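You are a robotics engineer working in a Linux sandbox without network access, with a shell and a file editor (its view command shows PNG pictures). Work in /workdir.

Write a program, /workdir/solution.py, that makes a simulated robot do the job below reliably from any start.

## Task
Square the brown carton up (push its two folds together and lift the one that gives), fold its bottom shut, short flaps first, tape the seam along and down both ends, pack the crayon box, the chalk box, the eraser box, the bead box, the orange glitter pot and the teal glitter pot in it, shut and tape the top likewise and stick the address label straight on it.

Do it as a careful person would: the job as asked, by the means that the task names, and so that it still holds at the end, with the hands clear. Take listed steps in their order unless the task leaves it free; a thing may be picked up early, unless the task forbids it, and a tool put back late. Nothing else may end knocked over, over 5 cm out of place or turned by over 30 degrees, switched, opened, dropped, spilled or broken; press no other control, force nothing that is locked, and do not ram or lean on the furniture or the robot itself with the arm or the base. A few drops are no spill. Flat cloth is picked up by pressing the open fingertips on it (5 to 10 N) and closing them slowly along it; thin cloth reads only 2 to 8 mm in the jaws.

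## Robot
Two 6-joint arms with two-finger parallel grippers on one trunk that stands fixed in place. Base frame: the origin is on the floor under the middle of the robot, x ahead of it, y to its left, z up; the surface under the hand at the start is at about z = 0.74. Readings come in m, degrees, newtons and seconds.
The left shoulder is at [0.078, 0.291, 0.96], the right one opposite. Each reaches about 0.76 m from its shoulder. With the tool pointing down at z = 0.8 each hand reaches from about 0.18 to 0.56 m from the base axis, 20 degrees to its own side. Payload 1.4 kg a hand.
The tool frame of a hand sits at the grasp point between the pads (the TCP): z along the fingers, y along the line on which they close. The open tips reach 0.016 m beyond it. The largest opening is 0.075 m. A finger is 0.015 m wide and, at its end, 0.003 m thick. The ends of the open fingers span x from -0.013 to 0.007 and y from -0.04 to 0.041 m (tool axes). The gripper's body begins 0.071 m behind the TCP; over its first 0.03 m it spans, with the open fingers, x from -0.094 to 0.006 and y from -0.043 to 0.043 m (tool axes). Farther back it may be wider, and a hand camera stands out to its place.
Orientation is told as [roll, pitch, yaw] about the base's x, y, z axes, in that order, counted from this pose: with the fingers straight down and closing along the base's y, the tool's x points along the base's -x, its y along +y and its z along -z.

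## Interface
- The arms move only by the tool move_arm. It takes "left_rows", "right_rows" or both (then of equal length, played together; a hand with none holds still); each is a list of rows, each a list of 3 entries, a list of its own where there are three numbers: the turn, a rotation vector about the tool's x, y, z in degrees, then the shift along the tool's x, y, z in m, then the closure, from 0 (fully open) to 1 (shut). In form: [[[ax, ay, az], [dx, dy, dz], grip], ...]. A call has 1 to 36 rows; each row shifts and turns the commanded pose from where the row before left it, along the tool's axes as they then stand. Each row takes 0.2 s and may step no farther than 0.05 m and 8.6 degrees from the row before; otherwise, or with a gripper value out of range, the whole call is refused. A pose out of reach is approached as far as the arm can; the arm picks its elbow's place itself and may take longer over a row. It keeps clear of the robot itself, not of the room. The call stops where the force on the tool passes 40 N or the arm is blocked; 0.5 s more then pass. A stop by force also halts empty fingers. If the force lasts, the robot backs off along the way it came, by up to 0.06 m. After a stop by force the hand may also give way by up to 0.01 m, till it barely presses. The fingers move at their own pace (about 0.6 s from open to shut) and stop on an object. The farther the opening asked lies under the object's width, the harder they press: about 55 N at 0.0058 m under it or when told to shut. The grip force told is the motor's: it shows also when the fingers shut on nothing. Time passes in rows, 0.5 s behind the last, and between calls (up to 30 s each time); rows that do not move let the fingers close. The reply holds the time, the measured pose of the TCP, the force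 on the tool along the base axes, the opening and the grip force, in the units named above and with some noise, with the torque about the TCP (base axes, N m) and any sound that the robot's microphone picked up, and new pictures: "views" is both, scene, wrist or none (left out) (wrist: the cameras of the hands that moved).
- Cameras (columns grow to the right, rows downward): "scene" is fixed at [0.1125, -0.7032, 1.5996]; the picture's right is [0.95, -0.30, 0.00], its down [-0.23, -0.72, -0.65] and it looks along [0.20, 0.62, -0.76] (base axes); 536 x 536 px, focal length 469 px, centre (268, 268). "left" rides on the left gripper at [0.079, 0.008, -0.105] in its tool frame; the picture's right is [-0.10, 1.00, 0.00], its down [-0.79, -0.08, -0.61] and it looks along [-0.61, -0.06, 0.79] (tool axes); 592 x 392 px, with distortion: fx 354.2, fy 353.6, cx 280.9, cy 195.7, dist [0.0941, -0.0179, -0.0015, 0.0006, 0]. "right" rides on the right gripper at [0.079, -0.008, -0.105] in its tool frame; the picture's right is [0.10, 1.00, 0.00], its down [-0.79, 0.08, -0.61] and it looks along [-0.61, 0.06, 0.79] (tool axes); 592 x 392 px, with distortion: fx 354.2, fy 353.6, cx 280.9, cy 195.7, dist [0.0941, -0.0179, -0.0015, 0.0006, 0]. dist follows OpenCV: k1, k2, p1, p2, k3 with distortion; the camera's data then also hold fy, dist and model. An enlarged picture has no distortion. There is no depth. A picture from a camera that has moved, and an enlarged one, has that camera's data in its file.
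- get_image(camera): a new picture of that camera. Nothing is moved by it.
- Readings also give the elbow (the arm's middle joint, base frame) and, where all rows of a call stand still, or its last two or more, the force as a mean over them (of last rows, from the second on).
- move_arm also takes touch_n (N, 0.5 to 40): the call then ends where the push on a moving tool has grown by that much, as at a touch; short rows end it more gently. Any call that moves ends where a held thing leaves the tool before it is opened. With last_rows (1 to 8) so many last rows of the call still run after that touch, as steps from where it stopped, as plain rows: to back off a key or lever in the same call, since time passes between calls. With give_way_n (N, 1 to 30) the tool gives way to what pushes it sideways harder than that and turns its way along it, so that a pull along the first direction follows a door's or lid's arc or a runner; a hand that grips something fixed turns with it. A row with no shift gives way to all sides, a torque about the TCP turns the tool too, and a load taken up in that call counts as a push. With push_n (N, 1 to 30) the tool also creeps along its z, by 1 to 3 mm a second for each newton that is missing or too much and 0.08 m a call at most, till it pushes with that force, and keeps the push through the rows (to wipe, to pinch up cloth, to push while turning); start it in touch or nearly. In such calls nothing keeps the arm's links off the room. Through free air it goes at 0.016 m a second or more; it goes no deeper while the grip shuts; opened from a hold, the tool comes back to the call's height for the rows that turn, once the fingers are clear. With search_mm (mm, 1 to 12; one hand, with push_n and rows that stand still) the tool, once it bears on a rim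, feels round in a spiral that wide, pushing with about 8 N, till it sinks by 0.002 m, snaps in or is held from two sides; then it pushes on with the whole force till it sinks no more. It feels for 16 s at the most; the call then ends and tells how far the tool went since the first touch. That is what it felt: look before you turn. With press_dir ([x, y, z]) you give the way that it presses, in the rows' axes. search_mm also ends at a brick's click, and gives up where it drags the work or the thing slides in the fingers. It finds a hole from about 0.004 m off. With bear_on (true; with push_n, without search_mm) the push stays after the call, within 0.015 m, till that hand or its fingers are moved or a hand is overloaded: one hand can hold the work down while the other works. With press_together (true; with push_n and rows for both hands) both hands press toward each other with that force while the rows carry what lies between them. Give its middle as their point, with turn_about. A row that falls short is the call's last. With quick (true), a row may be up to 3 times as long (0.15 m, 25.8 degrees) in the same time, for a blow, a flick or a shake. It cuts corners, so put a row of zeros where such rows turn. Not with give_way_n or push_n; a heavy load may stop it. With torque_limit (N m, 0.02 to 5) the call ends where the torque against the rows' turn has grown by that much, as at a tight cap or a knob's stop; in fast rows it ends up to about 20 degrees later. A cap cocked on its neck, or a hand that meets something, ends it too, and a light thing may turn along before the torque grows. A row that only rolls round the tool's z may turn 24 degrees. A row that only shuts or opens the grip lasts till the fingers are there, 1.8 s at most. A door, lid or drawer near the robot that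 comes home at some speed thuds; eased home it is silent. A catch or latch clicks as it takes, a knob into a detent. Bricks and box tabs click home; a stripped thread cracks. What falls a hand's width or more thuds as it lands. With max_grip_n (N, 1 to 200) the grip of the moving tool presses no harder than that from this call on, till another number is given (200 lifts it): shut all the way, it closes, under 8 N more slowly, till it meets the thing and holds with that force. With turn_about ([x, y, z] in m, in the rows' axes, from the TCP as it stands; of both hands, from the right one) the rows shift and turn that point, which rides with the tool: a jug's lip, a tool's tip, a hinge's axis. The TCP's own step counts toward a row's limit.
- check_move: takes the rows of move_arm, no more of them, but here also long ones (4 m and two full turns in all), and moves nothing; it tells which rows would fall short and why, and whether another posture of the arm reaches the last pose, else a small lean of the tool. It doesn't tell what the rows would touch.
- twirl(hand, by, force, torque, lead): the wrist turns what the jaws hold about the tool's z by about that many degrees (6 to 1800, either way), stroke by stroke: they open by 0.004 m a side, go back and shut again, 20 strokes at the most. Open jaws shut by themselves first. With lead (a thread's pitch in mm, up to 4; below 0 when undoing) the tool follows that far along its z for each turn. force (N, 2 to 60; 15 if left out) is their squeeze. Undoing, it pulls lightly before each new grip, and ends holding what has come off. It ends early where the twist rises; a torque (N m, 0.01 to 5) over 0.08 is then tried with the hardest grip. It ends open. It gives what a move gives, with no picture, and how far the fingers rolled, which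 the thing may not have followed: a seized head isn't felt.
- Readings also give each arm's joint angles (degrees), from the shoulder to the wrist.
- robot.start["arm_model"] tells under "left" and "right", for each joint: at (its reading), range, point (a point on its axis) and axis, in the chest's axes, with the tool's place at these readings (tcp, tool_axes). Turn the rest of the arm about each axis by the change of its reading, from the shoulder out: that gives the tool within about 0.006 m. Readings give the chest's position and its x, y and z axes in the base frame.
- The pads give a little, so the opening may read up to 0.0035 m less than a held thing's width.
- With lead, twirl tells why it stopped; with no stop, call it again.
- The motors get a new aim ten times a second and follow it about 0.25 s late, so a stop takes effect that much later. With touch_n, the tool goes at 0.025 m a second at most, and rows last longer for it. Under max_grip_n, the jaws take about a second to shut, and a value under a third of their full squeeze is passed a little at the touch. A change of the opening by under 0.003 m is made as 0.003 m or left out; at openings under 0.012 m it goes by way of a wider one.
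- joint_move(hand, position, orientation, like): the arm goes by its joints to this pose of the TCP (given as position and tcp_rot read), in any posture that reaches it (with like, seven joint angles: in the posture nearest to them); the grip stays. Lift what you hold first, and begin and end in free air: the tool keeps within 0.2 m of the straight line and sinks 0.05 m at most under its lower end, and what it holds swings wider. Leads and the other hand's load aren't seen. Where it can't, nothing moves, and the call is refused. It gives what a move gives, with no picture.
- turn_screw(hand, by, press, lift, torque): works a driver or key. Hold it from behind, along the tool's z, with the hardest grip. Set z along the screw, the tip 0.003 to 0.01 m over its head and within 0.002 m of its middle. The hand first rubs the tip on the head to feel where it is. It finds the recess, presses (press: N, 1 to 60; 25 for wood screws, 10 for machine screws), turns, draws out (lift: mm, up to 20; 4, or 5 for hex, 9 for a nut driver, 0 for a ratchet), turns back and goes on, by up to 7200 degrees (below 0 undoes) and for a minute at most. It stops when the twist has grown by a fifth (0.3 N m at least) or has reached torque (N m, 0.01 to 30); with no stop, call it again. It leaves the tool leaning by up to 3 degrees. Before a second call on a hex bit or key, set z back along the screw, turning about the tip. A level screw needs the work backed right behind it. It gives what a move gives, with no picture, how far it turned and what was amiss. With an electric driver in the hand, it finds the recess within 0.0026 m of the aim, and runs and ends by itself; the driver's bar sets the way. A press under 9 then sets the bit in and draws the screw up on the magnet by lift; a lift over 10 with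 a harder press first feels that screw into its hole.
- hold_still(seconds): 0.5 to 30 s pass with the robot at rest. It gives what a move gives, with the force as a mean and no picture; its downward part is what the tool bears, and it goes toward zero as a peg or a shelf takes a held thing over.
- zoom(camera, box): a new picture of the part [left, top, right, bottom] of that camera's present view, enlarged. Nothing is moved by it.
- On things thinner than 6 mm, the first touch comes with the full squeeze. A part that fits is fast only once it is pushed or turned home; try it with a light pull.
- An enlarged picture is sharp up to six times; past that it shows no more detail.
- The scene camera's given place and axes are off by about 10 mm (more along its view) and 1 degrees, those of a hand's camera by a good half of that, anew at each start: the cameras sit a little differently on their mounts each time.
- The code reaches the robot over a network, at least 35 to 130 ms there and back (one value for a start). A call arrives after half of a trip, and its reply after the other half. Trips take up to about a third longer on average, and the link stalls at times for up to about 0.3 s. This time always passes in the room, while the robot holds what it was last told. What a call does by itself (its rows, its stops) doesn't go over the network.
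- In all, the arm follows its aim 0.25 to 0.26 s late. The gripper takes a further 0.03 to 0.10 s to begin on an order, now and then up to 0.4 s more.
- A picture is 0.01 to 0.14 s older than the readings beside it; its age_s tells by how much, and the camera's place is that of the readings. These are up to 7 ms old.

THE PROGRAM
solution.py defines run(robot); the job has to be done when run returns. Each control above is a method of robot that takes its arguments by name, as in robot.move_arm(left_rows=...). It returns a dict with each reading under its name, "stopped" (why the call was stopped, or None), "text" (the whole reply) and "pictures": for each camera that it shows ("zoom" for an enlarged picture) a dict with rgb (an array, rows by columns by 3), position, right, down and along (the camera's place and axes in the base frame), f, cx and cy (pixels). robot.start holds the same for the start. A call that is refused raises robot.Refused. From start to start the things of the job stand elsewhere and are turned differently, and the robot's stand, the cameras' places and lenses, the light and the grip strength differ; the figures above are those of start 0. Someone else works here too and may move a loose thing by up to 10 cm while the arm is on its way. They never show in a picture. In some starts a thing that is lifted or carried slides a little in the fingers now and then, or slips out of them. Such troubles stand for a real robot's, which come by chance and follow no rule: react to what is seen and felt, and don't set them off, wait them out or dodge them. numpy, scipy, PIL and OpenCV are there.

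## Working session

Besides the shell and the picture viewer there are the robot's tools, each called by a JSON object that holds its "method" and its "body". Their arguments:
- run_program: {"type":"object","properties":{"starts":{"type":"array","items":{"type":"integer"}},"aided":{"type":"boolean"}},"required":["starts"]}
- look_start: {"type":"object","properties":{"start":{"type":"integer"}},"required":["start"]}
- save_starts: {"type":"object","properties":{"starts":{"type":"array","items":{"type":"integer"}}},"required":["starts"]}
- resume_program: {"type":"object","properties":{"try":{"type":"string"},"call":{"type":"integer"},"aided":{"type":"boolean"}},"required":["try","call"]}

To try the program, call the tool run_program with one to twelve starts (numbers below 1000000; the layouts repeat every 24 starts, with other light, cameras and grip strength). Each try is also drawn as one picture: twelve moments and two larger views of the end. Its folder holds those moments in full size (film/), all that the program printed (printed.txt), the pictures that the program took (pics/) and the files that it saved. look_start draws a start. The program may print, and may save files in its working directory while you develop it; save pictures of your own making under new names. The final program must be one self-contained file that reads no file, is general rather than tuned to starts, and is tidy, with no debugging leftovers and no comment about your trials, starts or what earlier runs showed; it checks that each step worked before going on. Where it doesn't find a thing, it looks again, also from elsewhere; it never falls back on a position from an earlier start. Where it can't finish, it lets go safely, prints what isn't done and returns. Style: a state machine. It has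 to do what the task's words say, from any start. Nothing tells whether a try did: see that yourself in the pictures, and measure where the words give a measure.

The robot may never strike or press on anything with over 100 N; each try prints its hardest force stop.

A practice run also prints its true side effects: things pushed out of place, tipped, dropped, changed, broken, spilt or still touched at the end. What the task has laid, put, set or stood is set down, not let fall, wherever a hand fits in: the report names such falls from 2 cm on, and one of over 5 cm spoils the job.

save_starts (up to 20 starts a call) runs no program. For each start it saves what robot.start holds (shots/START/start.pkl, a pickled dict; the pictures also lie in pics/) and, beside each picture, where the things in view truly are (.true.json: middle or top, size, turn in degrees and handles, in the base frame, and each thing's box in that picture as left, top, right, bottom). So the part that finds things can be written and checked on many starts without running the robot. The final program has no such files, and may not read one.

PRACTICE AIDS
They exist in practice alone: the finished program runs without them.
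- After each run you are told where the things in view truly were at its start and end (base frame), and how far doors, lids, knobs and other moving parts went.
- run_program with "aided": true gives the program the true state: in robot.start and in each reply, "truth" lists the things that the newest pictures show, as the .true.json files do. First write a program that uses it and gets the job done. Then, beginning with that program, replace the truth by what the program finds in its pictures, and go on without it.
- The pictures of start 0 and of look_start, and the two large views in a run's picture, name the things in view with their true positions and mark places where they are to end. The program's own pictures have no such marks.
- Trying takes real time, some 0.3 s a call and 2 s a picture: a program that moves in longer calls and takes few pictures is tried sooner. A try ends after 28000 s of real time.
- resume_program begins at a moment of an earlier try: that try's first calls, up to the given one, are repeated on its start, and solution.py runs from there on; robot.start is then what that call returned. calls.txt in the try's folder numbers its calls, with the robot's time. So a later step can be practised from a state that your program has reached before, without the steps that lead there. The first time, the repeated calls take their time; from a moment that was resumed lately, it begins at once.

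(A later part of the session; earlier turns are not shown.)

```bash
cd /workdir; cat dev/t31.py; cat dev/data.py | head -40; ls runs/10[23]_start14/d*.pkl | wc -l
```

```text
from data import *
import lib
def unp(o):
    if isinstance(o, dict): return {k: unp(v) for k, v in o.items()}
    if isinstance(o, list): return [unp(v) for v in o]
    if isinstance(o, tuple):
        if o[0] == '__nt__': return getattr(lib,o[1])(*unp(o[2]))
        if o[0] == '__t__': return tuple(unp(o[1]))
    return o
if __name__=='__main__':
  for f in sys.argv[1:]:
    c,d=load(f)
    if 'guess' not in d: continue
    g=unp(d['guess']); fit=locate_carton([c],g,**unp(d['doubt'])); F=fit.found; T=d['truth']
    tr={n.split()[2][0]+n.split()[3][0]:round(t['now']) for n,t in T.items() if n.startswith('brown carton') and 'now' in t and t['call']>=d['call']-1}
    print(f.split('/')[-1],ints(1000*F.pose.p),round(F.pose.yaw),'th%.0f'%F.corner,ints(F.upper),'o%.2f c%.2f s%.2f'%fit[1:],tr)
from off import *
import zlib
def load(f):
    raw=open(f,'rb').read()
    try: d=pickle.loads(raw)
    except Exception: d=pickle.loads(zlib.decompress(raw))
    c=object.__new__(Camera); c.rgb=cv2.imdecode(np.frombuffer(d['rgb'],np.uint8),1).astype(np.float32)
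    c.pose=Pose(d['p'],d['R']); c.f=d['f']; c.c=d['c']; c.dist=d['dist']
    c.clear=np.ones(c.rgb.shape[:2],np.uint8)
    for h,(q,e,w) in d.get('q',{}).items():
        a=BODY.arms[h]; a.errors=e; m,r=a.balls(q[None],w); c.hide(m[0],r)
    return c,d
BODY=fake_body()
def save(name,ims,cols,scale=1.0):
    h=max(i.shape[0] for i in ims); w=max(i.shape[1] for i in ims); rows=(len(ims)+cols-1)//cols
    M=np.zeros((rows*h,cols*w,3),np.uint8)
    for k,i in enumerate(ims): M[k//cols*h:k//cols*h+i.shape[0],k%cols*w:k%cols*w+i.shape[1]]=np.clip(i,0,255)
    if scale!=1: M=cv2.resize(M,None,fx=scale,fy=scale,interpolation=cv2.INTER_AREA)
    cv2.imwrite('/workdir/tmp/'+name,M[...,::-1])
def aimed(c,p,r,n=160):
    R=axes(p-c.pose.p,x=c.pose.R[:,0]); u=(np.arange(n)-n/2+.5)/(n/2)*r/norm(p-c.pose.p)
    rays=np.stack([*np.meshgrid(u,u),np.ones((n,n))],-1); px=c.project(c.pose.p+rays@R.T)
    return c.sample(px),c.shows(px).mean()
def scene_set(n,run='090'):
    """calibrated scene pictures of a dumped start, and its truth"""
    f='/workdir/tmp/set%d.pkl'%n
    L={g.split('/')[-1][6:-4]:load(g) for g in sorted(glob.glob('/workdir/runs/%s_start%d/d*.pkl'%(run,n)))}
    T=truth(n); T.update(L['full'][1]['truth']); flat=flat_truth(T)
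    cams={k:c for k,(c,d) in L.items()}; c=cams['z45_5']; e=aligned_on_flat(c,flat) or aligned_on_flat(c,flat,70)
    err=lambda x: BASE.turned(from_rotvec(x[3:6]),c.pose.p).shifted(.01*x[:3])
    fl=lambda x: flat@level(0,0,0,.3*x[6])
    x=np.zeros(7) if e is None else least_squares(lambda x: np.r_[np.arcsinh(.5*edge_misfit(c.placed(err(x)@c.pose),e,fl(x)))/2.5,x],np.zeros(7)).x
    return {k:v.placed(err(x)@v.pose) for k,v in cams.items()},T,x
def true_place(T,name):
    key={'gun':'red tape gun','feeder':'address label','card':'leaflet'}.get(name,name)
    if key not in T: return None
    t=T[key]; P=level(*t['centre'][:2],TABLE,t['yaw']+(90 if name in('feeder','card') else 0))
    return P@level(-.0965,0,0,0) if name=='card' else P
def err(P,Q,period):
    if Q is None or P is None: return '?'
18
```

```bash
cd /workdir; python3 - <<'EOF'
p='src/g7_see.py'; s=open(p).read()
s=s.replace("- 6 * np.sum((x / (spreads + 1e-6)) ** 2)","- 12 * np.sum(np.log1p((x / (spreads + 1e-6)) ** 2 / 2))")
old=s[s.index("    x = search(score, spreads, 16)"):s.index("def is_sure")]
new='''    x = search(score, spreads, 16)
    for _ in range(3):
        before = x
        for side in np.argsort(bend)[::-1][:np.count_nonzero(bend)]:
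            x = max((x + (angle - carton.upper[side] - x[4 + side]) * np.eye(8)[4 + side] for angle in np.arange(-25, 101, 2.5)),
                    key=lambda x: score(x, 6))
        settled = np.abs(x - before).max() < 12
        fine = np.minimum(spreads, vec(.002, .002, 1, 1.5, 3, 3, 3, 3) * (1 if settled else 4))
        x = x + search(lambda step: score(x + step, 6), fine, 12)
        if settled:
            break
    return judged(views, varied(x), [panel_corners(varied(x))])


'''
s=s.replace(old,new)
s=s.replace("fit.own > .82 and fit.contrast > 1.45 and","fit.own > .84 and fit.contrast > 1.55 and")
s=s.replace("fit.own > .82 and fit.contrast > 1.3 else","fit.own > .84 and fit.contrast > 1.4 else")
open(p,'w').write(s)

p='src/d_body.py'; s=open(p).read()
s=s.replace('''        rooms = [self.ease(hand, tip_at(point, ATTITUDES), obstacles, width=0, touched=touched) for point in points]
        chosen''','''        rooms = self.rooms(hand, points, obstacles, touched)
        chosen''')
a=s.index("    def attitude("); b=s.index("    def rooms("); c=s.index("    @property\n    def outlines")
s=s[:a]+s[b:c]+s[a:b]+s[c:]
open(p,'w').write(s)
p='src/g6_label.py'; s=open(p).read()
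s=s.replace("[TABLE_TOP] + body.surroundings, [carton.hull], partners)","[TABLE_TOP] + body.surroundings,\n                      [[carton.hull]] * (len(points) + 1), partners)")
open(p,'w').write(s)

p='src/g2_flaps.py'; s=open(p).read()
old=s[s.index("        span = [pose for pose, _ in spanning(carton, 30)]"):s.index("    def short_flaps")]
new='''        keys = pinch_keys(carton.upper[RIGHT], 20, 45, 68) + [Key(38, 38, .03, .045, True), clear_of(38)]
        _, self.lean = best_hold(body, "left", RIGHT, keys, [self.one_down], [(.08, skew, 1) for skew in (-64, -60, -56)])
        span = [pose for pose, _ in spanning(carton, 30)]
        partners = body.left.angles(stack([*self.turn[5:], *self.lean[::2], span[0], span[-1]]))
        pin = [carton.on_flap(LEFT, angle, radius, .06) for angle, radius in ((69, .052), (90, .048))]
        R = body.attitude("right", [pin[0] + .03 * Z, *pin], [carton.flap(RIGHT), carton.flap(RIGHT, 1, 45)],
                          [[carton.flap(LEFT, 1, angle)] for angle in (60, 64, 90)], partners)
        self.pin = [tip_at(point, R) for point in pin]

'''
s=s.replace(old,new)
s=s.replace('''bend=(0, 0, 5, 0))
''','''bend=(0, 0, 5, 10))
        if carton.upper[LEFT] < 76:
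            raise Trouble("the left flap is not held down")
''')
open(p,'w').write(s)

p='src/g3_tape.py'; s=open(p).read()
s=s.replace('''        log("  #%d" % self.body.robot.calls''','''        x, _, z = self.roller
        if abs(x) < END - .005 and z < -.005:
            raise Trouble("the carton has given way to the gun")
        log("  #%d" % self.body.robot.calls''')
open(p,'w').write(s)
EOF
cat src/*.py > tmp/lib.py; cd dev; OMP_NUM_THREADS=1 python3 t41.py | grep -v stance & 
cd /workdir/dev; time OMP_NUM_THREADS=1 python3 t31.py ../runs/102_start14/d0210* ../runs/103_start14/d0204_fold1* ../runs/103_start14/d0211_fold1* ../runs/103_start14/d0216_fold1* ../runs/103_start14/d0232* ../runs/099_start14/d*; wait
```

```text
0.468 -0.052 -35 0.0
  hold left L (-0.09, 64, -1) (21,35,32,30,29,17,17)
  hold left R (0.08, -56, 1) (42,46,50,42,30,44,49)
  attitude right (16,20,10,20,22,20,22,20,20,20,22,20,22,20,22,20,22,20,22) (20,35,-91)
   t 2.1
0.47 -0.05 -38 0.0
  hold left L (-0.09, 64, -1) (19,35,32,31,29,17,17)
  hold left R (0.08, -56, 1) (43,47,50,43,33,45,50)
  attitude right (16,20,13,20,22,20,22,20,16,20,22,20,22,20,22,20,18,20,22) (31,26,-91)
   t 2.0
0.47 -0.05 -38 90.0
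  hold left L (-0.09, 60, -1) (20,35,31,26,24,9,6)
  hold left R (0.08, -56, 1) (49,47,42,38,15,39,42)
  attitude right (22,22,18,24,25,24,25,24,20,24,25,24,25,24,25,24,24,24,25) (38,14,-91)
   t 2.0
0.51 -0.07 -38 0.0
  hold left L (-0.09, 64, -1) (24,33,30,25,29,17,17)
  hold left R (0.08, -56, 1) (39,42,45,48,35,48,45)
  attitude right (16,19,8,20,22,20,22,20,19,20,22,20,22,20,22,20,22,20,22) (45,38,-81)
   t 1.9
0.51 -0.07 -38 90.0
  hold left L (-0.09, 64, -1) (19,34,30,25,29,12,17)
  hold left R (0.08, -56, 1) (44,47,49,48,23,50,49)
  attitude right (18,21,13,21,22,21,22,21,22,21,22,21,22,21,22,21,18,21,22) (31,26,-91)
   t 2.0
0.44 -0.05 -42 0.0
  hold left L (-0.09, 64, -1) (25,32,31,27,29,17,17)
  hold left R (0.08, -56, 1) (46,41,45,39,31,41,47)
  attitude right (20,22,18,23,25,23,25,23,22,23,25,23,25,23,25,23,21,23,25) (38,14,-91)
   t 2.0
d0210_fold.pkl (472,-36,861) -37 th90 (90,90,93,92) o0.82 c1.76 s0.76 {'bb': 86, 'bw': 91, 'fb': 28, 'lb': 95, 'lw': 89, 'rw': 89, 'rb': 90}
d0204_fold1.pkl (443,-62,861) -33 th90 (90,90,93,90) o0.91 c1.89 s0.55 {'bb': 58, 'bw': 90, 'fb': 1, 'lb': 88, 'rw': 90, 'rb': 88, 'rt': 1}
d0211_fold1.pkl (439,-71,861) -40 th90 (90,90,36,90) o0.87 c1.68 s0.66 {'bb': 54, 'bw': 90, 'fb': 38, 'lb': 88, 'lw': 90, 'rw': 90, 'rb': 87}
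d0216_fold1.pkl (436,-69,861) -45 th90 (90,90,38,90) o0.87 c1.71 s0.64 {'bb': 49, 'bw': 90, 'fb': 41, 'lb': 87, 'lw': 90, 'rw': 90, 'rb': 87}
d0232_tape0.pkl (420,-77,861) -38 th90 (90,90,93,39) o0.90 c1.45 s0.80 {'bb': 40, 'bw': 90, 'fb': 82, 'lb': 121, 'lw': 90, 'lt': -1}
d0150_crease.pkl (476,-53,861) -38 th89 (-2,26,-1,1) o0.93 c1.83 s0.85 {'bb': -2, 'bw': 91, 'fb': 0, 'lb': 0, 'lw': 89, 'bt': 0, 'rb': 22}
d0165_crease.pkl (469,-50,861) -35 th87 (4,81,2,-7) o0.91 c1.75 s1.00 {}
real	0m26.426s
user	0m38.093s
sys	0m0.509s
```

```bash
cd /workdir; python3 - <<'EOF'
p='src/g2_flaps.py'; s=open(p).read()
s=s.replace("self.foot_keys = far_keys(carton.upper[FAR], (90","self.foot_keys = far_keys(min(carton.upper[FAR], 56), (90")
s=s.replace("self.toe_keys = near_keys(carton.upper[NEAR])","self.toe_keys = near_keys(min(carton.upper[NEAR], 50))")
s=s.replace("keys = pinch_keys(carton.upper[LEFT], 15, 33, 52, 69) + [clear_of(69, .02)]",
 "start = min(carton.upper[LEFT], 52)\n        keys = pinch_keys(start, *np.maximum((15, 33, 52, 69), start)) + [clear_of(69, .02)]")
s=s.replace("keys = pinch_keys(carton.upper[RIGHT], 20, 45, 68) + [","start = min(carton.upper[RIGHT], 45)\n        keys = pinch_keys(start, *np.maximum((20, 45, 68), start)) + [")
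s=s.replace('''        body.move((self.turn[1], FREE), (self.foot[-1], -5 * Z), speed=.08); dbg("foot")

    def left_flap(self, body):
        """The left hand turns the left flap over the short ones, and a right fingertip pins it."""
        body.move(left=[1, 1, 1, 1, self.turn[2], (self.turn[3], -2 * Z)], speed=.05, spin=25)
        body.move(right=[(pose, FREE) for pose in self.lift], speed=.08, spin=25)
''','''        body.move((self.turn[1], FREE), (self.foot[-1], -5 * Z), speed=.08); dbg("foot")

    def left_flap(self, body):
        """The left hand turns the left flap over the short ones, and a right fingertip pins it."""
        footed = body.right.force.any()
        if not footed:
            body.approach("left", self.turn[0], closure(.035), 0)
        body.move(left=[self.turn[1], 1, 1, 1, 1, self.turn[2], (self.turn[3], -2 * Z)], speed=.05, spin=25)
        if not body.left.pinching:
            raise Trouble("the left flap is not between the jaws")
        if footed:
            body.move(right=[(pose, FREE) for pose in self.lift], speed=.08, spin=25)
''')
s=s.replace('''        body.things["carton"] = self.one_down

    def right_flap''','''        body.things["carton"] = self.one_down
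        if (body.right.tip - self.pin[1] @ TIP)[2] > .011:
            raise Trouble("the left flap does not go down")

    def right_flap''')
s=s.replace('''        if carton.upper[LEFT] < 76:
            raise Trouble("the left flap is not held down")
''','')
s=s.replace("bend=(0, 0, 5, 10))","bend=(0, 0, 5, 0))")
s=s.replace('''        for _ in range(3):
            body.approach("left", spanning(carton, 30)[0][0].shifted(.04 * Z), closure(.07), 0)
            carton = eyes.glance(carton, "left", bend=(0, 0, 10, 0))
            way = spanning(carton, np.clip(carton.upper[RIGHT], 20, 60))
            body.move(left=[*way, -14 * Z], speed=.06); dbg("both")
            if norm(body.left.tip - way[-1][0] @ TIP) < .02:
                body.things["carton"] = carton.folded([RIGHT], 90)
                body.move(right=[FREE, body.right.aimed.shifted(.04 * Z)], speed=.1)
                return body.things["carton"]
            body.move(left=[(pose, FREE) for pose, _ in way[::-2]] + [way[0][0].shifted(.04 * Z)], speed=.1)
        raise Trouble("the last flap does not go down")
''','''        carton = hold_shut(body, eyes, carton)
        body.move(right=[FREE, body.right.aimed.shifted(.04 * Z)], speed=.1)
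        return carton
''')
s=s.replace('''class Folding:
''','''def hold_shut(body, eyes, carton):
    """Press the right flap down and hold both long flaps with the left hand's open jaws."""
    for _ in range(3):
        body.approach("left", spanning(carton, 30)[0][0].shifted(.04 * Z), closure(.07), 0)
        carton = eyes.glance(carton, "left", bend=(0, 0, 10, 0))
        way = spanning(carton, np.clip(carton.upper[RIGHT], 20, 45))
        body.move(left=[*way, -14 * Z], speed=.06); dbg("both")
        lag = body.left.tip - way[-1][0] @ TIP
        if norm(lag) < .02 and lag[2] < .011:
            body.things["carton"] = carton._replace(upper=SHUT)
            return body.things["carton"]
        body.move(left=[(pose, FREE) for pose, _ in way[::-2]] + [way[0][0].shifted(.04 * Z)], speed=.1)
    raise Trouble("the last flap does not go down")


class Folding:
''')
open(p,'w').write(s)

p='src/g7_see.py'; s=open(p).read()
s=s.replace('''    def carton(self, guess, **doubt):
        """The carton as it is now, from a guess; None if it is not like that."""''','''    def carton(self, guess, views=1, **doubt):
        """The carton as it is now, from a guess and at least so many views; None if it is not like that."""''')
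s=s.replace('''                cameras.append(body.view(hand, guess.pose.p, .38))
''','''                cameras.append(body.view(hand, guess.pose.p, .38, guess.pose.R @ vec(-SIDE[hand], 0, 1)))
                body.park(hand)
            if len(cameras) < min(views, 1 + len(body.idle)):
                continue
''')
open(p,'w').write(s)

p='src/h_job.py'; s=open(p).read()
s=s.replace('''        folding.short_flaps(body)
''','''        if carton.upper[LEFT] < 30:
            folding.short_flaps(body)
''')
s=s.replace('''            self.let_go()

    def let_go''','''            self.let_go()
            self.state = self.AFTER_TROUBLE.get(self.state, self.state)

    def let_go''')
s=s.replace('''"fold": 8, "tape": 6}
''','''"fold": 8, "tape": 6, "review": 10}
    AFTER_TROUBLE = {"fold": "review", "tape": "review", "lean": "review"}
''')
s=s.replace('''    def tape(self):
        body = self.body
''','''    def review(self):
        """After trouble with the flaps, see from all sides how they stand."""
        self.carton = self.carton._replace(upper=(70.0, 70.0, 25.0, 45.0))
        carton = self.see_carton(views=3, spread=.025, turn=10, shear=4, bend=(25,) * 4)
        return "check_tape" if min(carton.upper[RIGHT:]) > 78 else "centre"

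    def tape(self):
        body = self.body
        if not body.left.force.any():
            self.carton = hold_shut(body, self.eyes, self.carton)
''')
s=s.replace('''    def see_carton(self, **doubt):
        carton = self.eyes.carton(self.carton, **doubt) or self.eyes.carton(self.carton, **{**doubt, "spread": .05, "turn": 20})''',
'''    def see_carton(self, **doubt):
        carton = self.eyes.carton(self.carton, **doubt) or self.eyes.carton(self.carton, **{**doubt, "spread": .05, "turn": 20})''')
open(p,'w').write(s)
EOF
dev/b.sh dev/y4.py runs/099_start14/ck_0165_fold.pkl
```

```text
resume: runs/099_start14/ck_0165_fold.pkl
```

{"method": "resume_program", "body": {"try": "099_start14", "call": 165, "aided": true}}

```text
start 14: the program ran to its end; ended at 1503 s after 458 calls; force stops 0; side effects: none; picture: runs/104_start14/film.png
truly, at the start (base frame, m): brown carton middle [0.458, 0.111, 0.742], turned -97.0 degrees; crayon box middle [0.397, 0.357, 0.75], turned -139.0 degrees; brown carton inside top [0.419, 0.116, 0.818], turned -97.0 degrees; chalk box middle [0.515, 0.395, 0.752], turned -133.0 degrees; eraser box middle [0.652, 0.281, 0.754], turned -88.0 degrees; bead box middle [0.668, 0.488, 0.755], turned 157.0 degrees; orange glitter pot middle [0.612, 0.379, 0.761], turned -89.0 degrees; teal glitter pot middle [0.458, 0.507, 0.761], turned 27.0 degrees; address label middle [0.58, -0.406, 0.815], turned -89.0 degrees; brown carton back bottom flap middle [0.357, -0.027, 0.751], turned to 0.0 degrees (shut 90.0, open 0.0); brown carton back wall middle [0.44, -0.037, 0.751], turned to 178.0 degrees (shut 90.0, open 0.0); brown carton front bottom flap middle [0.375, 0.122, 0.742], turned to 0.0 degrees (shut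 90.0, open 0.0); brown carton left bottom flap middle [0.383, 0.151, 0.748], turned to 0.0 degrees (shut 90.0, open 0.0); brown carton left wall middle [0.462, 0.141, 0.748], turned to 2.0 degrees (shut 90.0, open 0.0); brown carton back top flap middle [0.523, -0.048, 0.751], turned to 0.0 degrees (shut 90.0, open 0.0); brown carton front top flap middle [0.542, 0.101, 0.742], turned to 0.0 degrees (shut 90.0, open 0.0)
truly, at the end (base frame, m): brown carton middle [0.744, -0.211, 0.848], turned 105.0 degrees; crayon box middle [0.397, 0.357, 0.75], turned -139.0 degrees; brown carton inside top [0.763, -0.127, 0.851], turned 105.0 degrees; chalk box middle [0.515, 0.395, 0.752], turned -133.0 degrees; eraser box middle [0.652, 0.281, 0.754], turned -88.0 degrees; bead box middle [0.668, 0.488, 0.755], turned 157.0 degrees; orange glitter pot middle [0.612, 0.379, 0.761], turned -89.0 degrees; teal glitter pot middle [0.458, 0.507, 0.761], turned 27.0 degrees; address label middle [0.58, -0.406, 0.815], turned -89.0 degrees; red tape gun middle [0.316, -0.487, 0.769], turned 48.0 degrees
truly, parts that move: brown carton back bottom flap turns from 90 (shut) to 0 (open) degrees: 0 at the start, -6.7 to 90.3 on the way, 90.1 at the end; brown carton back wall turns from 90 (shut) to 0 (open) degrees: 178 at the start, 92 to 178 on the way, 92.1 at the end; brown carton front bottom flap turns from 90 (shut) to 0 (open) degrees: 0 at the start, -1.8 to 90.3 on the way, 90.1 at the end; brown carton left bottom flap turns from 90 (shut) to 0 (open) degrees: 0 at the start, -0.2 to 110.8 on the way, 89.9 at the end; brown carton left wall turns from 90 (shut) to 0 (open) degrees: 2 at the start, 2 to 88 on the way, 87.9 at the end; brown carton back top flap turns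 from 90 (shut) to 0 (open) degrees: 0 at the start, -0.4 to 1.5 on the way, 1.5 at the end; brown carton front top flap turns from 90 (shut) to 0 (open) degrees: 0 at the start, 0 to 1.5 on the way, 1.4 at the end; brown carton right bottom flap turns from 90 (shut) to 0 (open) degrees: 62.1 at the start, 62.1 to 116.7 on the way, 89.7 at the end
centre: the carton cannot be slid
state centre todo 9
```

```bash
cd /workdir; dev/l.sh 4 0.6 | cut -c1-240 | tail -n +5
```

```text
  hold left L (-0.09, 64, -1) (37,35,32,26,26,16,17)
  hold left R (0.08, -56, 1) (43,47,50,42,30,45,50)
  attitude right (15,19,10,19,22,19,22,19,21,19,22,19,22,19,22,19,22,19,22) (20,35,-91)
#176 t324 near l (241,562,938) e(-1,0,4) r(1,0,0) f(-1,0,-2) w45 F3 L(10,-9,10) | r (400,12,914) e(-24,9,7) r(3,6,1) f(4,0,-12) w0 F10 L(-10,9,-10)
#190 t348 toe l (457,49,901) e(1,-1,-1) r(-1,-1,0) f(2,-1,-6) w36 F7 L(10,19,-29) | r (455,10,905) e(-2,-4,0) r(0,0,0) f(-1,2,-5) w0 F8 L(10,-9,8)
#191 t350 foot l (447,68,957) e(5,0,4) r(0,-1,0) f(-9,6,5) w36 F3 L(-10,-9,10) | r (454,11,894) e(2,-6,-9) r(-1,0,0) f(0,2,-6) w0 F10 L(-10,9,-10)
#195 t358 68 l (415,27,926) e(1,-2,2) r(-3,0,0) f(-6,2,1) w2 F5 L(10,9,-10) | r (475,-7,987) e(-4,-3,-13) r(-1,2,0) f(1,0,2) w0 F4 L(-10,7,-10)
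#198 t368 above l (414,29,925) e(0,0,1) r(-1,0,0) f(-4,1,0) w2 F5 L(10,9,-10) | r (534,-63,960) e(0,-2,0) r(0,0,0) f(-2,-1,4) w0 F5 L(-3,-24,16)
#199 t369 on l (413,30,923) e(-1,1,-1) r(0,0,0) f(-4,1,-1) w2 F4 L(10,9,-10) | r (528,-65,937) e(-6,-4,7) r(0,0,0) f(2,1,-6) w0 F9 L(-10,9,-10)
#200 t372 out l (372,-4,942) e(2,-2,-2) r(0,0,0) f(-4,2,0) w20 F5 L(-10,9,10) | r (528,-66,937) e(-6,-4,6) r(0,0,0) f(2,1,-6) w0 F7 L(-10,9,-10)
#201 t373 flat l (372,-3,941) e(2,-1,-3) r(0,0,0) f(-3,1,0) w20 F6 L(-10,9,10) | r (526,-69,912) e(-8,-7,0) r(-1,1,0) f(1,1,-6) w0 F9 L(-10,9,-10)
#202 t374 pinned l (372,-3,941) e(1,-1,-3) r(0,0,0) f(-3,1,0) w20 F6 L(-10,9,10) | r (526,-69,912) e(-7,-6,0) r(-1,1,0) f(1,0,-12) w0 F12 L(-10,9,-10)
   #208 carton (466,-44,861) -34 th90 (90,90,1,90) o0.93 c1.58 s0.77 |  Kb:90 Lb:90 Rb:90
#209 t395 leaned l (390,-16,977) e(3,1,-1) r(-1,-1,1) f(-4,5,2) w45 F4 L(-10,-9,10) | r (531,-64,912) e(-2,-1,0) r(-1,0,0) f(0,0,-10) w0 F12 L(-10,9,-10)
   #215 carton (464,-53,861) -34 th90 (90,90,36,90) o0.78 c1.42 s0.49 |  Kb:90 Fb:35 Lb:90 Rb:90
#216 t412 both l (415,-2,917) e(3,-4,8) r(-2,-2,0) f(2,-1,-15) w70 F16 L(10,9,-19) | r (532,-63,912) e(-2,-1,0) r(-1,-1,0) f(0,-1,-10) w0 F10 L(-10,9,-10)
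== tape #217 t414 wall 160
   #223 gun (312,-482) 50 o0.85 c1.41 s0.39 err (1,5) 0
#230 t435 gun r (290,-537,744) e(0,-2,-1) r(0,0,0) f(2,1,-4) w22 F4 L(10,11,-17)
   #232 carton (461,-49,861) -35 th90 (90,90,95,90) o0.87 c1.84 s0.74 |  Kb:90 Fb:90 Lb:90
  #239 t453 move_arm !!  heard: rip
  #239 (-116,-55,-15,3,0) (-116,1,-55) trim (0,-1,8)
  #240 (-115,-51,-15,5,0) (-115,1,-51) trim (0,-1,13)
  #241 t455 move_arm !!  heard: rip
  #241 (-113,-35,-15,5,0) (-113,1,-35) trim (0,-2,18)
  #242 (-112,-15,-15,5,0) (-112,-1,-15) trim (0,-2,18)
  #243 t457 move_arm !!  heard: rip
  #243 (-76,8,-10,4,0) (-76,2,8) trim (0,-3,9)
  #244 (-49,7,-5,1,-3) (-49,4,7) trim (-14,-5,-5)
  #245 t462 move_arm !!  heard: rip, rip
  #245 (-41,7,15,0,-6) (-41,-5,7) trim (0,-2,-5)
  #246 t463 move_arm !!  heard: rip
  #246 (-21,7,20,0,-6) (-21,0,7) trim (1,-1,-5)
#246 t463 begun l (416,-3,918) e(4,-5,8) r(-2,-2,0) f(1,-1,-15) w70 F16 L(10,9,-19) | r (462,-17,1115) e(1,-1,-1) r(0,0,0) f(1,1,-7) w22 F6 L(-10,9,-10)
  attitude left (18,18,12,18,18,18,18) (-15,-85,-50)
#252 t479 held l (494,1,916) e(-1,0,4) r(-1,1,0) f(1,-2,-17) w0 F19 L(10,9,-10) | r (460,-16,1115) e(-1,-1,-1) r(0,0,0) f(1,1,-6) w22 F4 L(-10,9,-10)
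  #253 t481 move_arm !!  heard: rip
  #253 (12,7,28,0,-6) (12,2,7) trim (0,-3,-5)
  #254 t483 move_arm !!  heard: rip
  #254 (46,7,36,0,-6) (46,0,7) trim (0,-3,-5)
  #255 t485 move_arm !!  heard: rip
  #255 (75,7,44,0,-6) (75,1,7) trim (0,-3,-5)
  #256 t487 move_arm !!  heard: rip
  #256 (96,8,50,0,-6) (96,0,8) trim (1,-4,-5)
  #257 (101,8,52,0,-3) (101,0,8) trim (2,-3,-5)
  #258 (108,6,52,0,-3) (108,-1,6) trim (2,-3,-5)
  #259 (125,-15,52,0,-3) (125,1,-15) trim (-4,-3,-5)
  #260 t491 move_arm !!  heard: rip
  #260 (116,-22,52,-9,0) (116,8,-22) trim (0,-8,0)
  #261 t492 move_arm !!  heard: rip
  #261 (115,-29,52,-9,0) (115,3,-29) trim (0,-10,-1)
  #262 (115,-39,52,-9,0) (115,0,-39) trim (0,-10,-3)
  #263 t495 move_arm !!  heard: snap
  #263 (113,-42,38,-7,0) (113,-6,-42) trim (0,-6,-3)
  #264 (119,-40,25,-7,0) (119,-9,-40) trim (0,-1,-4)
#265 t499 cut l (494,0,916) e(-1,0,4) r(-1,1,0) f(1,-2,-17) w0 F19 L(10,9,-10) | r (297,102,1148) e(1,2,-2) r(0,0,0) f(-4,-3,3) w22 F7 L(-9,-9,10)
   #272 gun (318,-482) 48 o0.85 c1.40 s0.35 err (2,5) 0
== check_tape #275 t525 wall 368
   #276 carton (460,-47,861) -35 th90 (90,90,93,90) o0.96 c1.95 s1.00 | 
== turn #285 t550 wall 392
  attitudes (17,21,15,19,14) (-15,-85,-50) (17,-94,-31)
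  attitudes (21,21,21,21,21) (45,38,-81) (45,38,-81)
#295 t568 0 l (434,71,875) e(-4,0,-6) r(0,2,1) f(-3,-6,0) w0 F11 L(-11,9,-9) | r (343,-68,882) e(1,-1,0) r(0,0,0) f(7,9,-6) w0 F11 L(10,-16,-10)
#296 t569 15 l (429,77,923) e(-1,1,-3) r(0,1,0) f(-1,-6,0) w0 F11 L(-11,9,-10) | r (340,-62,927) e(5,-1,1) r(0,-1,0) f(3,6,-2) w0 F6 L(-10,-16,10)
#297 t570 32 l (420,83,961) e(-2,1,-1) r(0,1,0) f(-1,-6,0) w0 F9 L(-11,9,-10) | r (328,-56,964) e(2,-1,1) r(0,-1,0) f(2,5,0) w0 F8 L(-10,-16,10)
#298 t571 54 l (406,85,994) e(-4,-4,-1) r(-1,1,-1) f(-1,-3,1) w0 F6 L(-11,9,-10) | r (317,-43,1000) e(3,4,5) r(1,-2,0) f(0,1,3) w0 F4 L(-10,-16,10)
#299 t572 54 l (392,78,995) e(-18,-11,1) r(-2,5,-2) f(1,0,3) w0 F6 L(-11,9,-10) | r (326,-35,1014) e(12,13,19) r(4,-4,0) f(-1,0,2) w0 F3 L(-10,-16,10)
#300 t573 64 l (401,70,972) e(-22,-11,1) r(-2,5,-3) f(2,-3,2) w0 F3 L(10,9,-10) | r (341,-39,991) e(13,17,20) r(5,-4,0) f(1,1,0) w0 F3 L(10,9,-10)
#301 t575 76 l (438,41,961) e(-24,-12,4) r(-2,4,-4) f(2,-3,2) w0 F6 L(10,-9,-10) | r (379,-66,977) e(13,17,20) r(4,-4,0) f(-1,-1,3) w0 F5 L(10,-9,-10)
#302 t576 88 l (472,17,937) e(-24,-13,3) r(-2,4,-4) f(1,-2,2) w0 F6 L(10,-9,-10) | r (412,-90,951) e(12,17,18) r(4,-4,1) f(-1,-1,3) w0 F5 L(10,-9,-10)
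#303 t578 98 l (499,-5,940) e(-25,-16,9) r(-2,2,-5) f(0,-2,-2) w0 F7 L(10,-9,10) | r (443,-108,950) e(15,18,20) r(4,-5,1) f(-2,-2,2) w0 F4 L(10,-9,10)
#304 t579 108 l (526,-28,939) e(-25,-19,11) r(-2,2,-5) f(0,-1,-2) w0 F8 L(10,-9,10) | r (469,-130,947) e(13,16,19) r(4,-5,1) f(-1,0,0) w0 F5 L(10,-9,10)
#305 t580 120 l (550,-50,927) e(-28,-22,10) r(-2,2,-5) f(0,-1,-2) w0 F9 L(10,-9,10) | r (494,-145,935) e(12,19,18) r(4,-5,2) f(-1,-1,1) w0 F6 L(10,-9,6)
#306 t581 140 l (548,-49,889) e(-29,-22,8) r(-2,4,-5) f(1,-2,0) w0 F2 L(10,9,-10) | r (492,-146,901) e(11,18,20) r(4,-4,2) f(2,1,-1) w0 F2 L(10,9,-10)
#307 t583 160 l (546,-48,831) e(-31,-21,4) r(-1,5,-5) f(2,-3,1) w0 F9 L(10,-8,-10) | r (496,-146,848) e(14,19,21) r(4,-4,2) f(2,2,-1) w0 F3 L(10,9,-10)
#308 t584 180 l (548,-49,771) e(-29,-22,5) r(-1,5,-5) f(2,-2,1) w0 F8 L(10,-9,-10) | r (496,-144,789) e(14,20,23) r(4,-4,3) f(2,2,-1) w0 F2 L(10,9,-10)
   #310 carton (281,52,788) -41 th90 (4,3,-5,0) o0.98 c1.85 s1.00 |  Kb:90 Fb:90 Lb:90 Rb:90
== centre #310 t586 wall 433
  attitudes (17,18,18,18,18,18,18,18,19,20,20,20) (-15,-85,-50) (15,-85,-50)
  attitudes (13,18,18,21,21,21,21,20,19,19,19,19) (13,73,-67) (15,85,-50)
  slide 12 of 12 (60,83,0) (133,133,134,134,134,134,134,134,133,133,133,133)
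   #320 carton (484,-67,788) -37 th90 (11,22,-6,3) o0.97 c1.95 s1.00 |  Kb:90 Fb:90 Rb:90
== centre #320 t621 wall 476
  attitudes (16,18,18) (-15,-85,-50) (-15,-85,-50)
  attitudes (23,24,21) (48,82,-31) (48,82,-31)
  slide 3 of 3 (0,83,0) (137,137,137)
   #328 carton (487,-70,788) -35 th90 (10,21,-6,2) o0.97 c1.95 s1.00 |  Kb:90 Fb:90
== centre #328 t646 wall 501
  attitudes (18,18,18) (-15,-85,-50) (-15,-85,-50)
  attitudes (19,19,19) (43,75,-50) (43,75,-50)
  slide 3 of 3 (-60,83,0) (137,137,136)
   #338 carton (514,-81,788) -31 th90 (13,20,-5,2) o0.97 c1.95 s1.00 |  Kb:90
== centre #338 t669 wall 527
  attitudes (18,18,18,18) (-15,-85,-50) (-15,-85,-50)
  attitudes (21,21,20,20) (43,75,-50) (43,75,-50)
  slide 4 of 4 (-60,83,0) (137,137,137,136)
   #349 carton (527,-93,788) -32 th90 (13,20,-5,2) o0.98 c1.96 s1.00 |  Kb:90
== centre #349 t693 wall 553
  attitudes (18,18,18,18,18) (-15,-85,-50) (-15,-85,-50)
  attitudes (20,20,20,20,19) (43,75,-50) (43,75,-50)
  slide 5 of 5 (-60,83,0) (137,137,137,137,136)
   #359 carton (555,-99,788) -27 th90 (15,17,-9,6) o0.97 c1.95 s1.00 |  Kb:90
== centre #359 t717 wall 579
  attitudes (14,18,18,18,18,18) (-15,-85,-50) (-15,-85,-50)
  attitudes (23,23,23,22,22,21) (43,75,-50) (43,75,-50)
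  slide 6 of 6 (-60,83,0) (137,136,136,136,136,136)
   #369 carton (557,-103,788) -28 th90 (15,17,-8,5) o0.98 c1.96 s1.00 |  Kb:90
== centre #369 t743 wall 611
  attitudes (17,17,18,18,18,18,18) (15,-85,-50) (-15,-85,-50)
  attitudes (24,24,24,24,24,23,22) (43,75,-50) (43,75,-50)
  slide 7 of 7 (-60,83,0) (135,136,136,136,136,136,136)
   #377 carton (560,-110,788) -32 th90 (15,17,-4,-1) o0.98 c1.97 s1.00 |  Kb:90
== centre #377 t770 wall 644
  attitudes (22,21,21,20,20,20,19) (15,-85,-50) (15,-85,-50)
  attitudes (21,21,21,21,21,20,20) (43,75,-50) (43,75,-50)
  slide 7 of 7 (-60,83,0) (135,135,135,135,135,134,134)
   #387 carton (583,-116,788) -28 th90 (15,17,-9,8) o0.98 c1.98 s1.00 |  Kb:90
== centre #387 t798 wall 676
  attitudes (22,24,24,23,22,22,21,20) (15,-85,-50) (15,-85,-50)
  attitudes (23,23,23,23,23,23,22,22) (43,75,-50) (43,75,-50)
  slide 8 of 8 (-60,83,0) (135,134,134,134,134,134,134,134)
   #399 carton (585,-118,788) -28 th90 (16,17,-9,9) o0.98 c1.97 s1.00 |  Kb:90
== centre #399 t831 wall 714
  attitudes (21,24,24,23,22,22,21,20) (15,-85,-50) (15,-85,-50)
  attitudes (23,23,22,22,22,22,22,21) (43,75,-50) (43,75,-50)
  slide 8 of 8 (-60,83,0) (135,134,134,134,134,134,134,134)
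   #410 carton (587,-121,788) -28 th90 (16,18,-10,9) o0.98 c1.97 s1.00 |  Kb:90
== centre #410 t860 wall 748
  attitudes (21,24,24,23,22,22,21,20) (15,-85,-50) (15,-85,-50)
  attitudes (22,22,22,22,22,22,21,20) (43,75,-50) (43,75,-50)
  slide 8 of 8 (-60,83,0) (135,134,134,134,134,134,134,134)
   #422 carton (588,-125,788) -29 th90 (15,17,-7,7) o0.99 c1.98 s1.00 |  Kb:90
== centre #422 t889 wall 782
  attitudes (19,24,23,23,22,21,21,20) (15,-85,-50) (15,-85,-50)
  attitudes (19,20,22,24,23,17,19,19) (48,82,-31) (43,75,-50)
  slide 8 of 8 (-60,83,0) (136,135,135,135,135,135,134,134)
   #433 carton (590,-127,788) -27 th90 (15,92,-10,10) o0.98 c1.97 s1.00 |  Kb:90
== centre #433 t918 wall 818
  attitudes (20,23,24,24,23,17,18,18,17) (15,-85,-50) (-15,-85,-50)
  attitudes (17,19,20,20,20,19,21,21,20) (48,82,-31) (43,75,-50)
  slide 9 of 9 (-60,83,0) (136,136,135,135,135,137,136,135,135)
   #443 carton (591,-129,788) -29 th90 (17,90,-9,9) o0.98 c1.97 s1.00 |  Kb:90
== centre #443 t947 wall 849
  attitudes (18,22,24,23,22,22,21,21,20) (15,-85,-50) (15,-85,-50)
  attitudes (18,19,20,20,20,19,22,21,21) (48,82,-31) (43,75,-50)
  slide 9 of 9 (-60,83,0) (135,135,135,135,135,135,134,134,134)
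   #453 carton (594,-132,788) -29 th90 (16,90,-7,7) o0.98 c1.97 s1.00 |  Kb:90
== centre #453 t973 wall 880
  attitudes (18,22,24,23,22,22,21,21,20) (15,-85,-50) (15,-85,-50)
  attitudes (18,19,21,23,24,22,19,19,19) (48,82,-31) (43,75,-50)
  slide 9 of 9 (-60,83,0) (136,135,135,135,135,135,134,134,134)
   #464 carton (602,-136,788) -24 th90 (17,89,-8,8) o0.98 c1.97 s1.00 |  Kb:90
== centre #464 t1002 wall 912
  attitudes (18,18,17,16,18,18,18,18,18) (15,-85,-50) (-15,-85,-50)
  attitudes (17,18,20,22,23,23,17,18,17) (48,82,-31) (43,75,-50)
  slide 9 of 9 (-60,83,0) (136,136,136,136,137,137,137,136,136)
   #474 carton (613,-139,788) -18 th90 (16,91,-10,8) o0.98 c1.97 s1.00 |  Kb:90
== centre #474 t1032 wall 946
  attitudes (21,20,19,18,16,18,18,18,18,18) (15,-85,-50) (-15,-85,-50)
  attitudes (15,23,23,23,23,23,22,22,22,21) (37,64,-67) (43,75,-50)
  slide 10 of 10 (-60,83,0) (135,136,136,135,137,137,136,136,136,136)
   #484 carton (625,-135,788) -14 th90 (18,91,-12,9) o0.98 c1.97 s1.00 |  Kb:90
== centre #484 t1062 wall 978
  attitudes (20,21,20,19,18,18,18,18,18,18) (15,-85,-50) (-15,-85,-50)
  attitudes (17,17,18,20,22,23,22,18,17,18) (43,75,-50) (66,56,-50)
  slide 10 of 10 (-60,83,0) (136,136,136,136,136,138,137,137,136,135)
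   #493 carton (633,-135,788) -14 th90 (19,90,-12,9) o0.98 c1.97 s1.00 |  Kb:90
== centre #493 t1090 wall 1012
  attitudes (18,22,21,20,19,16,18,18,18,18,18) (15,-85,-50) (-15,-85,-50)
  attitudes (17,17,18,19,21,22,24,23,17,18,18) (43,75,-50) (66,56,-50)
  slide 11 of 11 (-60,83,0) (136,136,136,136,136,138,138,137,137,136,135)
   #501 carton (642,-137,788) -18 th90 (19,98,-11,11) o0.97 c1.97 s1.00 |  Kb:90
== centre #501 t1121 wall 1047
  attitudes (13,18,19,18,18,17,18,18,18,18,18) (15,-85,-50) (-15,-85,-50)
  attitudes (19,18,19,20,21,23,24,23,17,19,18) (43,75,-50) (66,56,-50)
  slide 11 of 11 (-60,83,0) (135,136,136,136,136,136,137,137,137,136,135)
   #512 carton (658,-137,788) -14 th90 (18,99,-12,12) o0.98 c1.98 s1.00 |  Kb:90
== centre #512 t1156 wall 1083
  attitudes (24,16,17,18,18,17,17,26,25,24,23,22) (48,-82,-31) (15,-85,-50)
  attitudes (18,17,18,19,20,22,23,23,23,17,18,18) (43,75,-50) (66,56,-50)
  slide 12 of 12 (-60,83,0) (134,137,137,137,137,137,137,136,136,135,134,134)
   #524 carton (648,-128,788) -15 th90 (20,100,-11,8) o0.98 c1.98 s1.00 |  Kb:90
== centre #524 t1194 wall 1121
  attitudes (13,19,20,19,18,17,18,18,18,18,18) (15,-85,-50) (-15,-85,-50)
  attitudes (19,18,19,20,22,23,25,23,18,19,18) (43,75,-50) (66,56,-50)
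  slide 11 of 11 (-60,83,0) (136,136,136,136,136,136,138,137,137,136,135)
   #536 carton (656,-127,788) -12 th90 (19,99,-12,10) o0.98 c1.97 s1.00 |  Kb:90
== centre #536 t1228 wall 1158
  attitudes (26,18,18,18,17,17,26,26,25,24,23,22) (48,-82,-31) (15,-85,-50)
  attitudes (16,18,19,20,21,22,23,23,22,17,17,17) (43,75,-50) (66,56,-50)
  slide 12 of 12 (-60,83,0) (135,137,137,137,137,137,136,136,136,135,134,134)
   #546 carton (624,-115,788) -15 th90 (17,94,-10,8) o0.98 c1.97 s1.00 |  Kb:90
== centre #546 t1263 wall 1196
  attitudes (21,21,20,19,18,18,18,18,18,18) (15,-85,-50) (-15,-85,-50)
  attitudes (20,18,19,21,22,24,21,21,21,19) (43,75,-50) (43,75,-50)
  slide 10 of 10 (-60,83,0) (136,137,136,136,136,138,137,136,136,136)
   #554 carton (627,-116,788) -15 th90 (17,92,-10,8) o0.98 c1.97 s1.00 |  Kb:90
== centre #554 t1292 wall 1229
  attitudes (21,21,20,19,18,18,18,18,18,18) (15,-85,-50) (-15,-85,-50)
  attitudes (21,21,21,22,22,22,22,21,21,20) (43,75,-50) (43,75,-50)
  slide 10 of 10 (-60,83,0) (136,136,135,135,135,136,136,136,136,136)
   #565 carton (635,-115,788) -18 th90 (19,88,-10,10) o0.98 c1.97 s1.00 |  Kb:90
== centre #565 t1322 wall 1264
  attitudes (17,20,19,18,17,18,18,18,18,18) (15,-85,-50) (-15,-85,-50)
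  attitudes (22,19,20,21,22,24,21,22,22,21) (43,75,-50) (43,75,-50)
  slide 10 of 10 (-60,83,0) (136,136,136,136,136,137,137,136,136,136)
   #575 carton (638,-117,788) -15 th90 (19,89,-11,8) o0.98 c1.97 s1.00 |  Kb:90
== centre #575 t1352 wall 1298
  attitudes (17,21,20,19,18,17,18,18,18,18,18) (15,-85,-50) (-15,-85,-50)
  attitudes (20,20,19,20,21,23,24,20,21,20,19) (43,75,-50) (43,75,-50)
  slide 11 of 11 (-60,83,0) (136,136,136,136,136,136,137,137,136,136,136)
   #584 carton (647,-120,788) -13 th90 (17,93,-11,9) o0.98 c1.97 s1.00 |  Kb:90
== centre #584 t1382 wall 1331
  attitudes (15,21,21,20,19,18,18,18,18,18,18) (15,-85,-50) (-15,-85,-50)
  attitudes (15,20,19,20,21,22,24,21,20,20,18) (43,75,-50) (43,75,-50)
  slide 11 of 11 (-60,83,0) (136,136,137,136,136,136,138,137,136,136,136)
   #596 carton (659,-127,788) -18 th90 (19,93,-9,9) o0.98 c1.97 s1.00 |  Kb:90
== centre #596 t1415 wall 1370
  attitudes (20,19,18,18,22,25,25,24,23,22,21,20) (43,-75,-50) (15,-85,-50)
  attitudes (22,18,19,20,21,23,24,26,22,17,17,16) (43,75,-50) (43,75,-50)
  slide 12 of 12 (-60,83,0) (133,134,134,136,136,136,136,135,135,135,134,134)
   #606 carton (661,-125,788) -8 th90 (15,92,-12,13) o0.98 c1.98 s1.00 |  Kb:90
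== centre #606 t1447 wall 1406
  attitudes (17,21,22,22,21,20,18,18,18,18,18,18) (43,-75,-50) (-15,-85,-50)
  attitudes (15,17,18,19,20,22,23,23,22,17,17,18) (43,75,-50) (66,56,-50)
  slide 12 of 12 (-60,83,0) (134,137,137,136,136,136,136,138,137,137,136,135)
   #616 carton (692,-168,788) -72 th90 (21,97,-7,14) o0.92 c1.86 s1.00 |  Kb:90
== centre #616 t1481 wall 1443
#616 t1481 trouble l (479,60,800) e(-5,-5,-9) r(-2,2,0) f(-1,2,1) w0 F3 L(-10,-9,10) | r (364,-90,814) e(2,1,5) r(0,-1,1) f(-2,-1,0) w0 F5 L(-10,9,10)
   #617 trouble  Kb:90
TROUBLE centre the carton cannot be slid
== centre #623 t1503 wall 1464
end #623 t1503 wall 1464 ['pack the crayon box', 'pack the chalk box', 'pack the eraser box', 'pack the bead box', 'pack the orange glitter pot', 'pack the teal glitter pot', 'fold the top shut and tape it', 'stick the label on', 'put the t
```

```bash
cd /workdir; dev/l.sh 4 0.7 0276 tape_left tape_right 0310 0320 0328 0349 0616 >/dev/null
```

```text
(no output)
```

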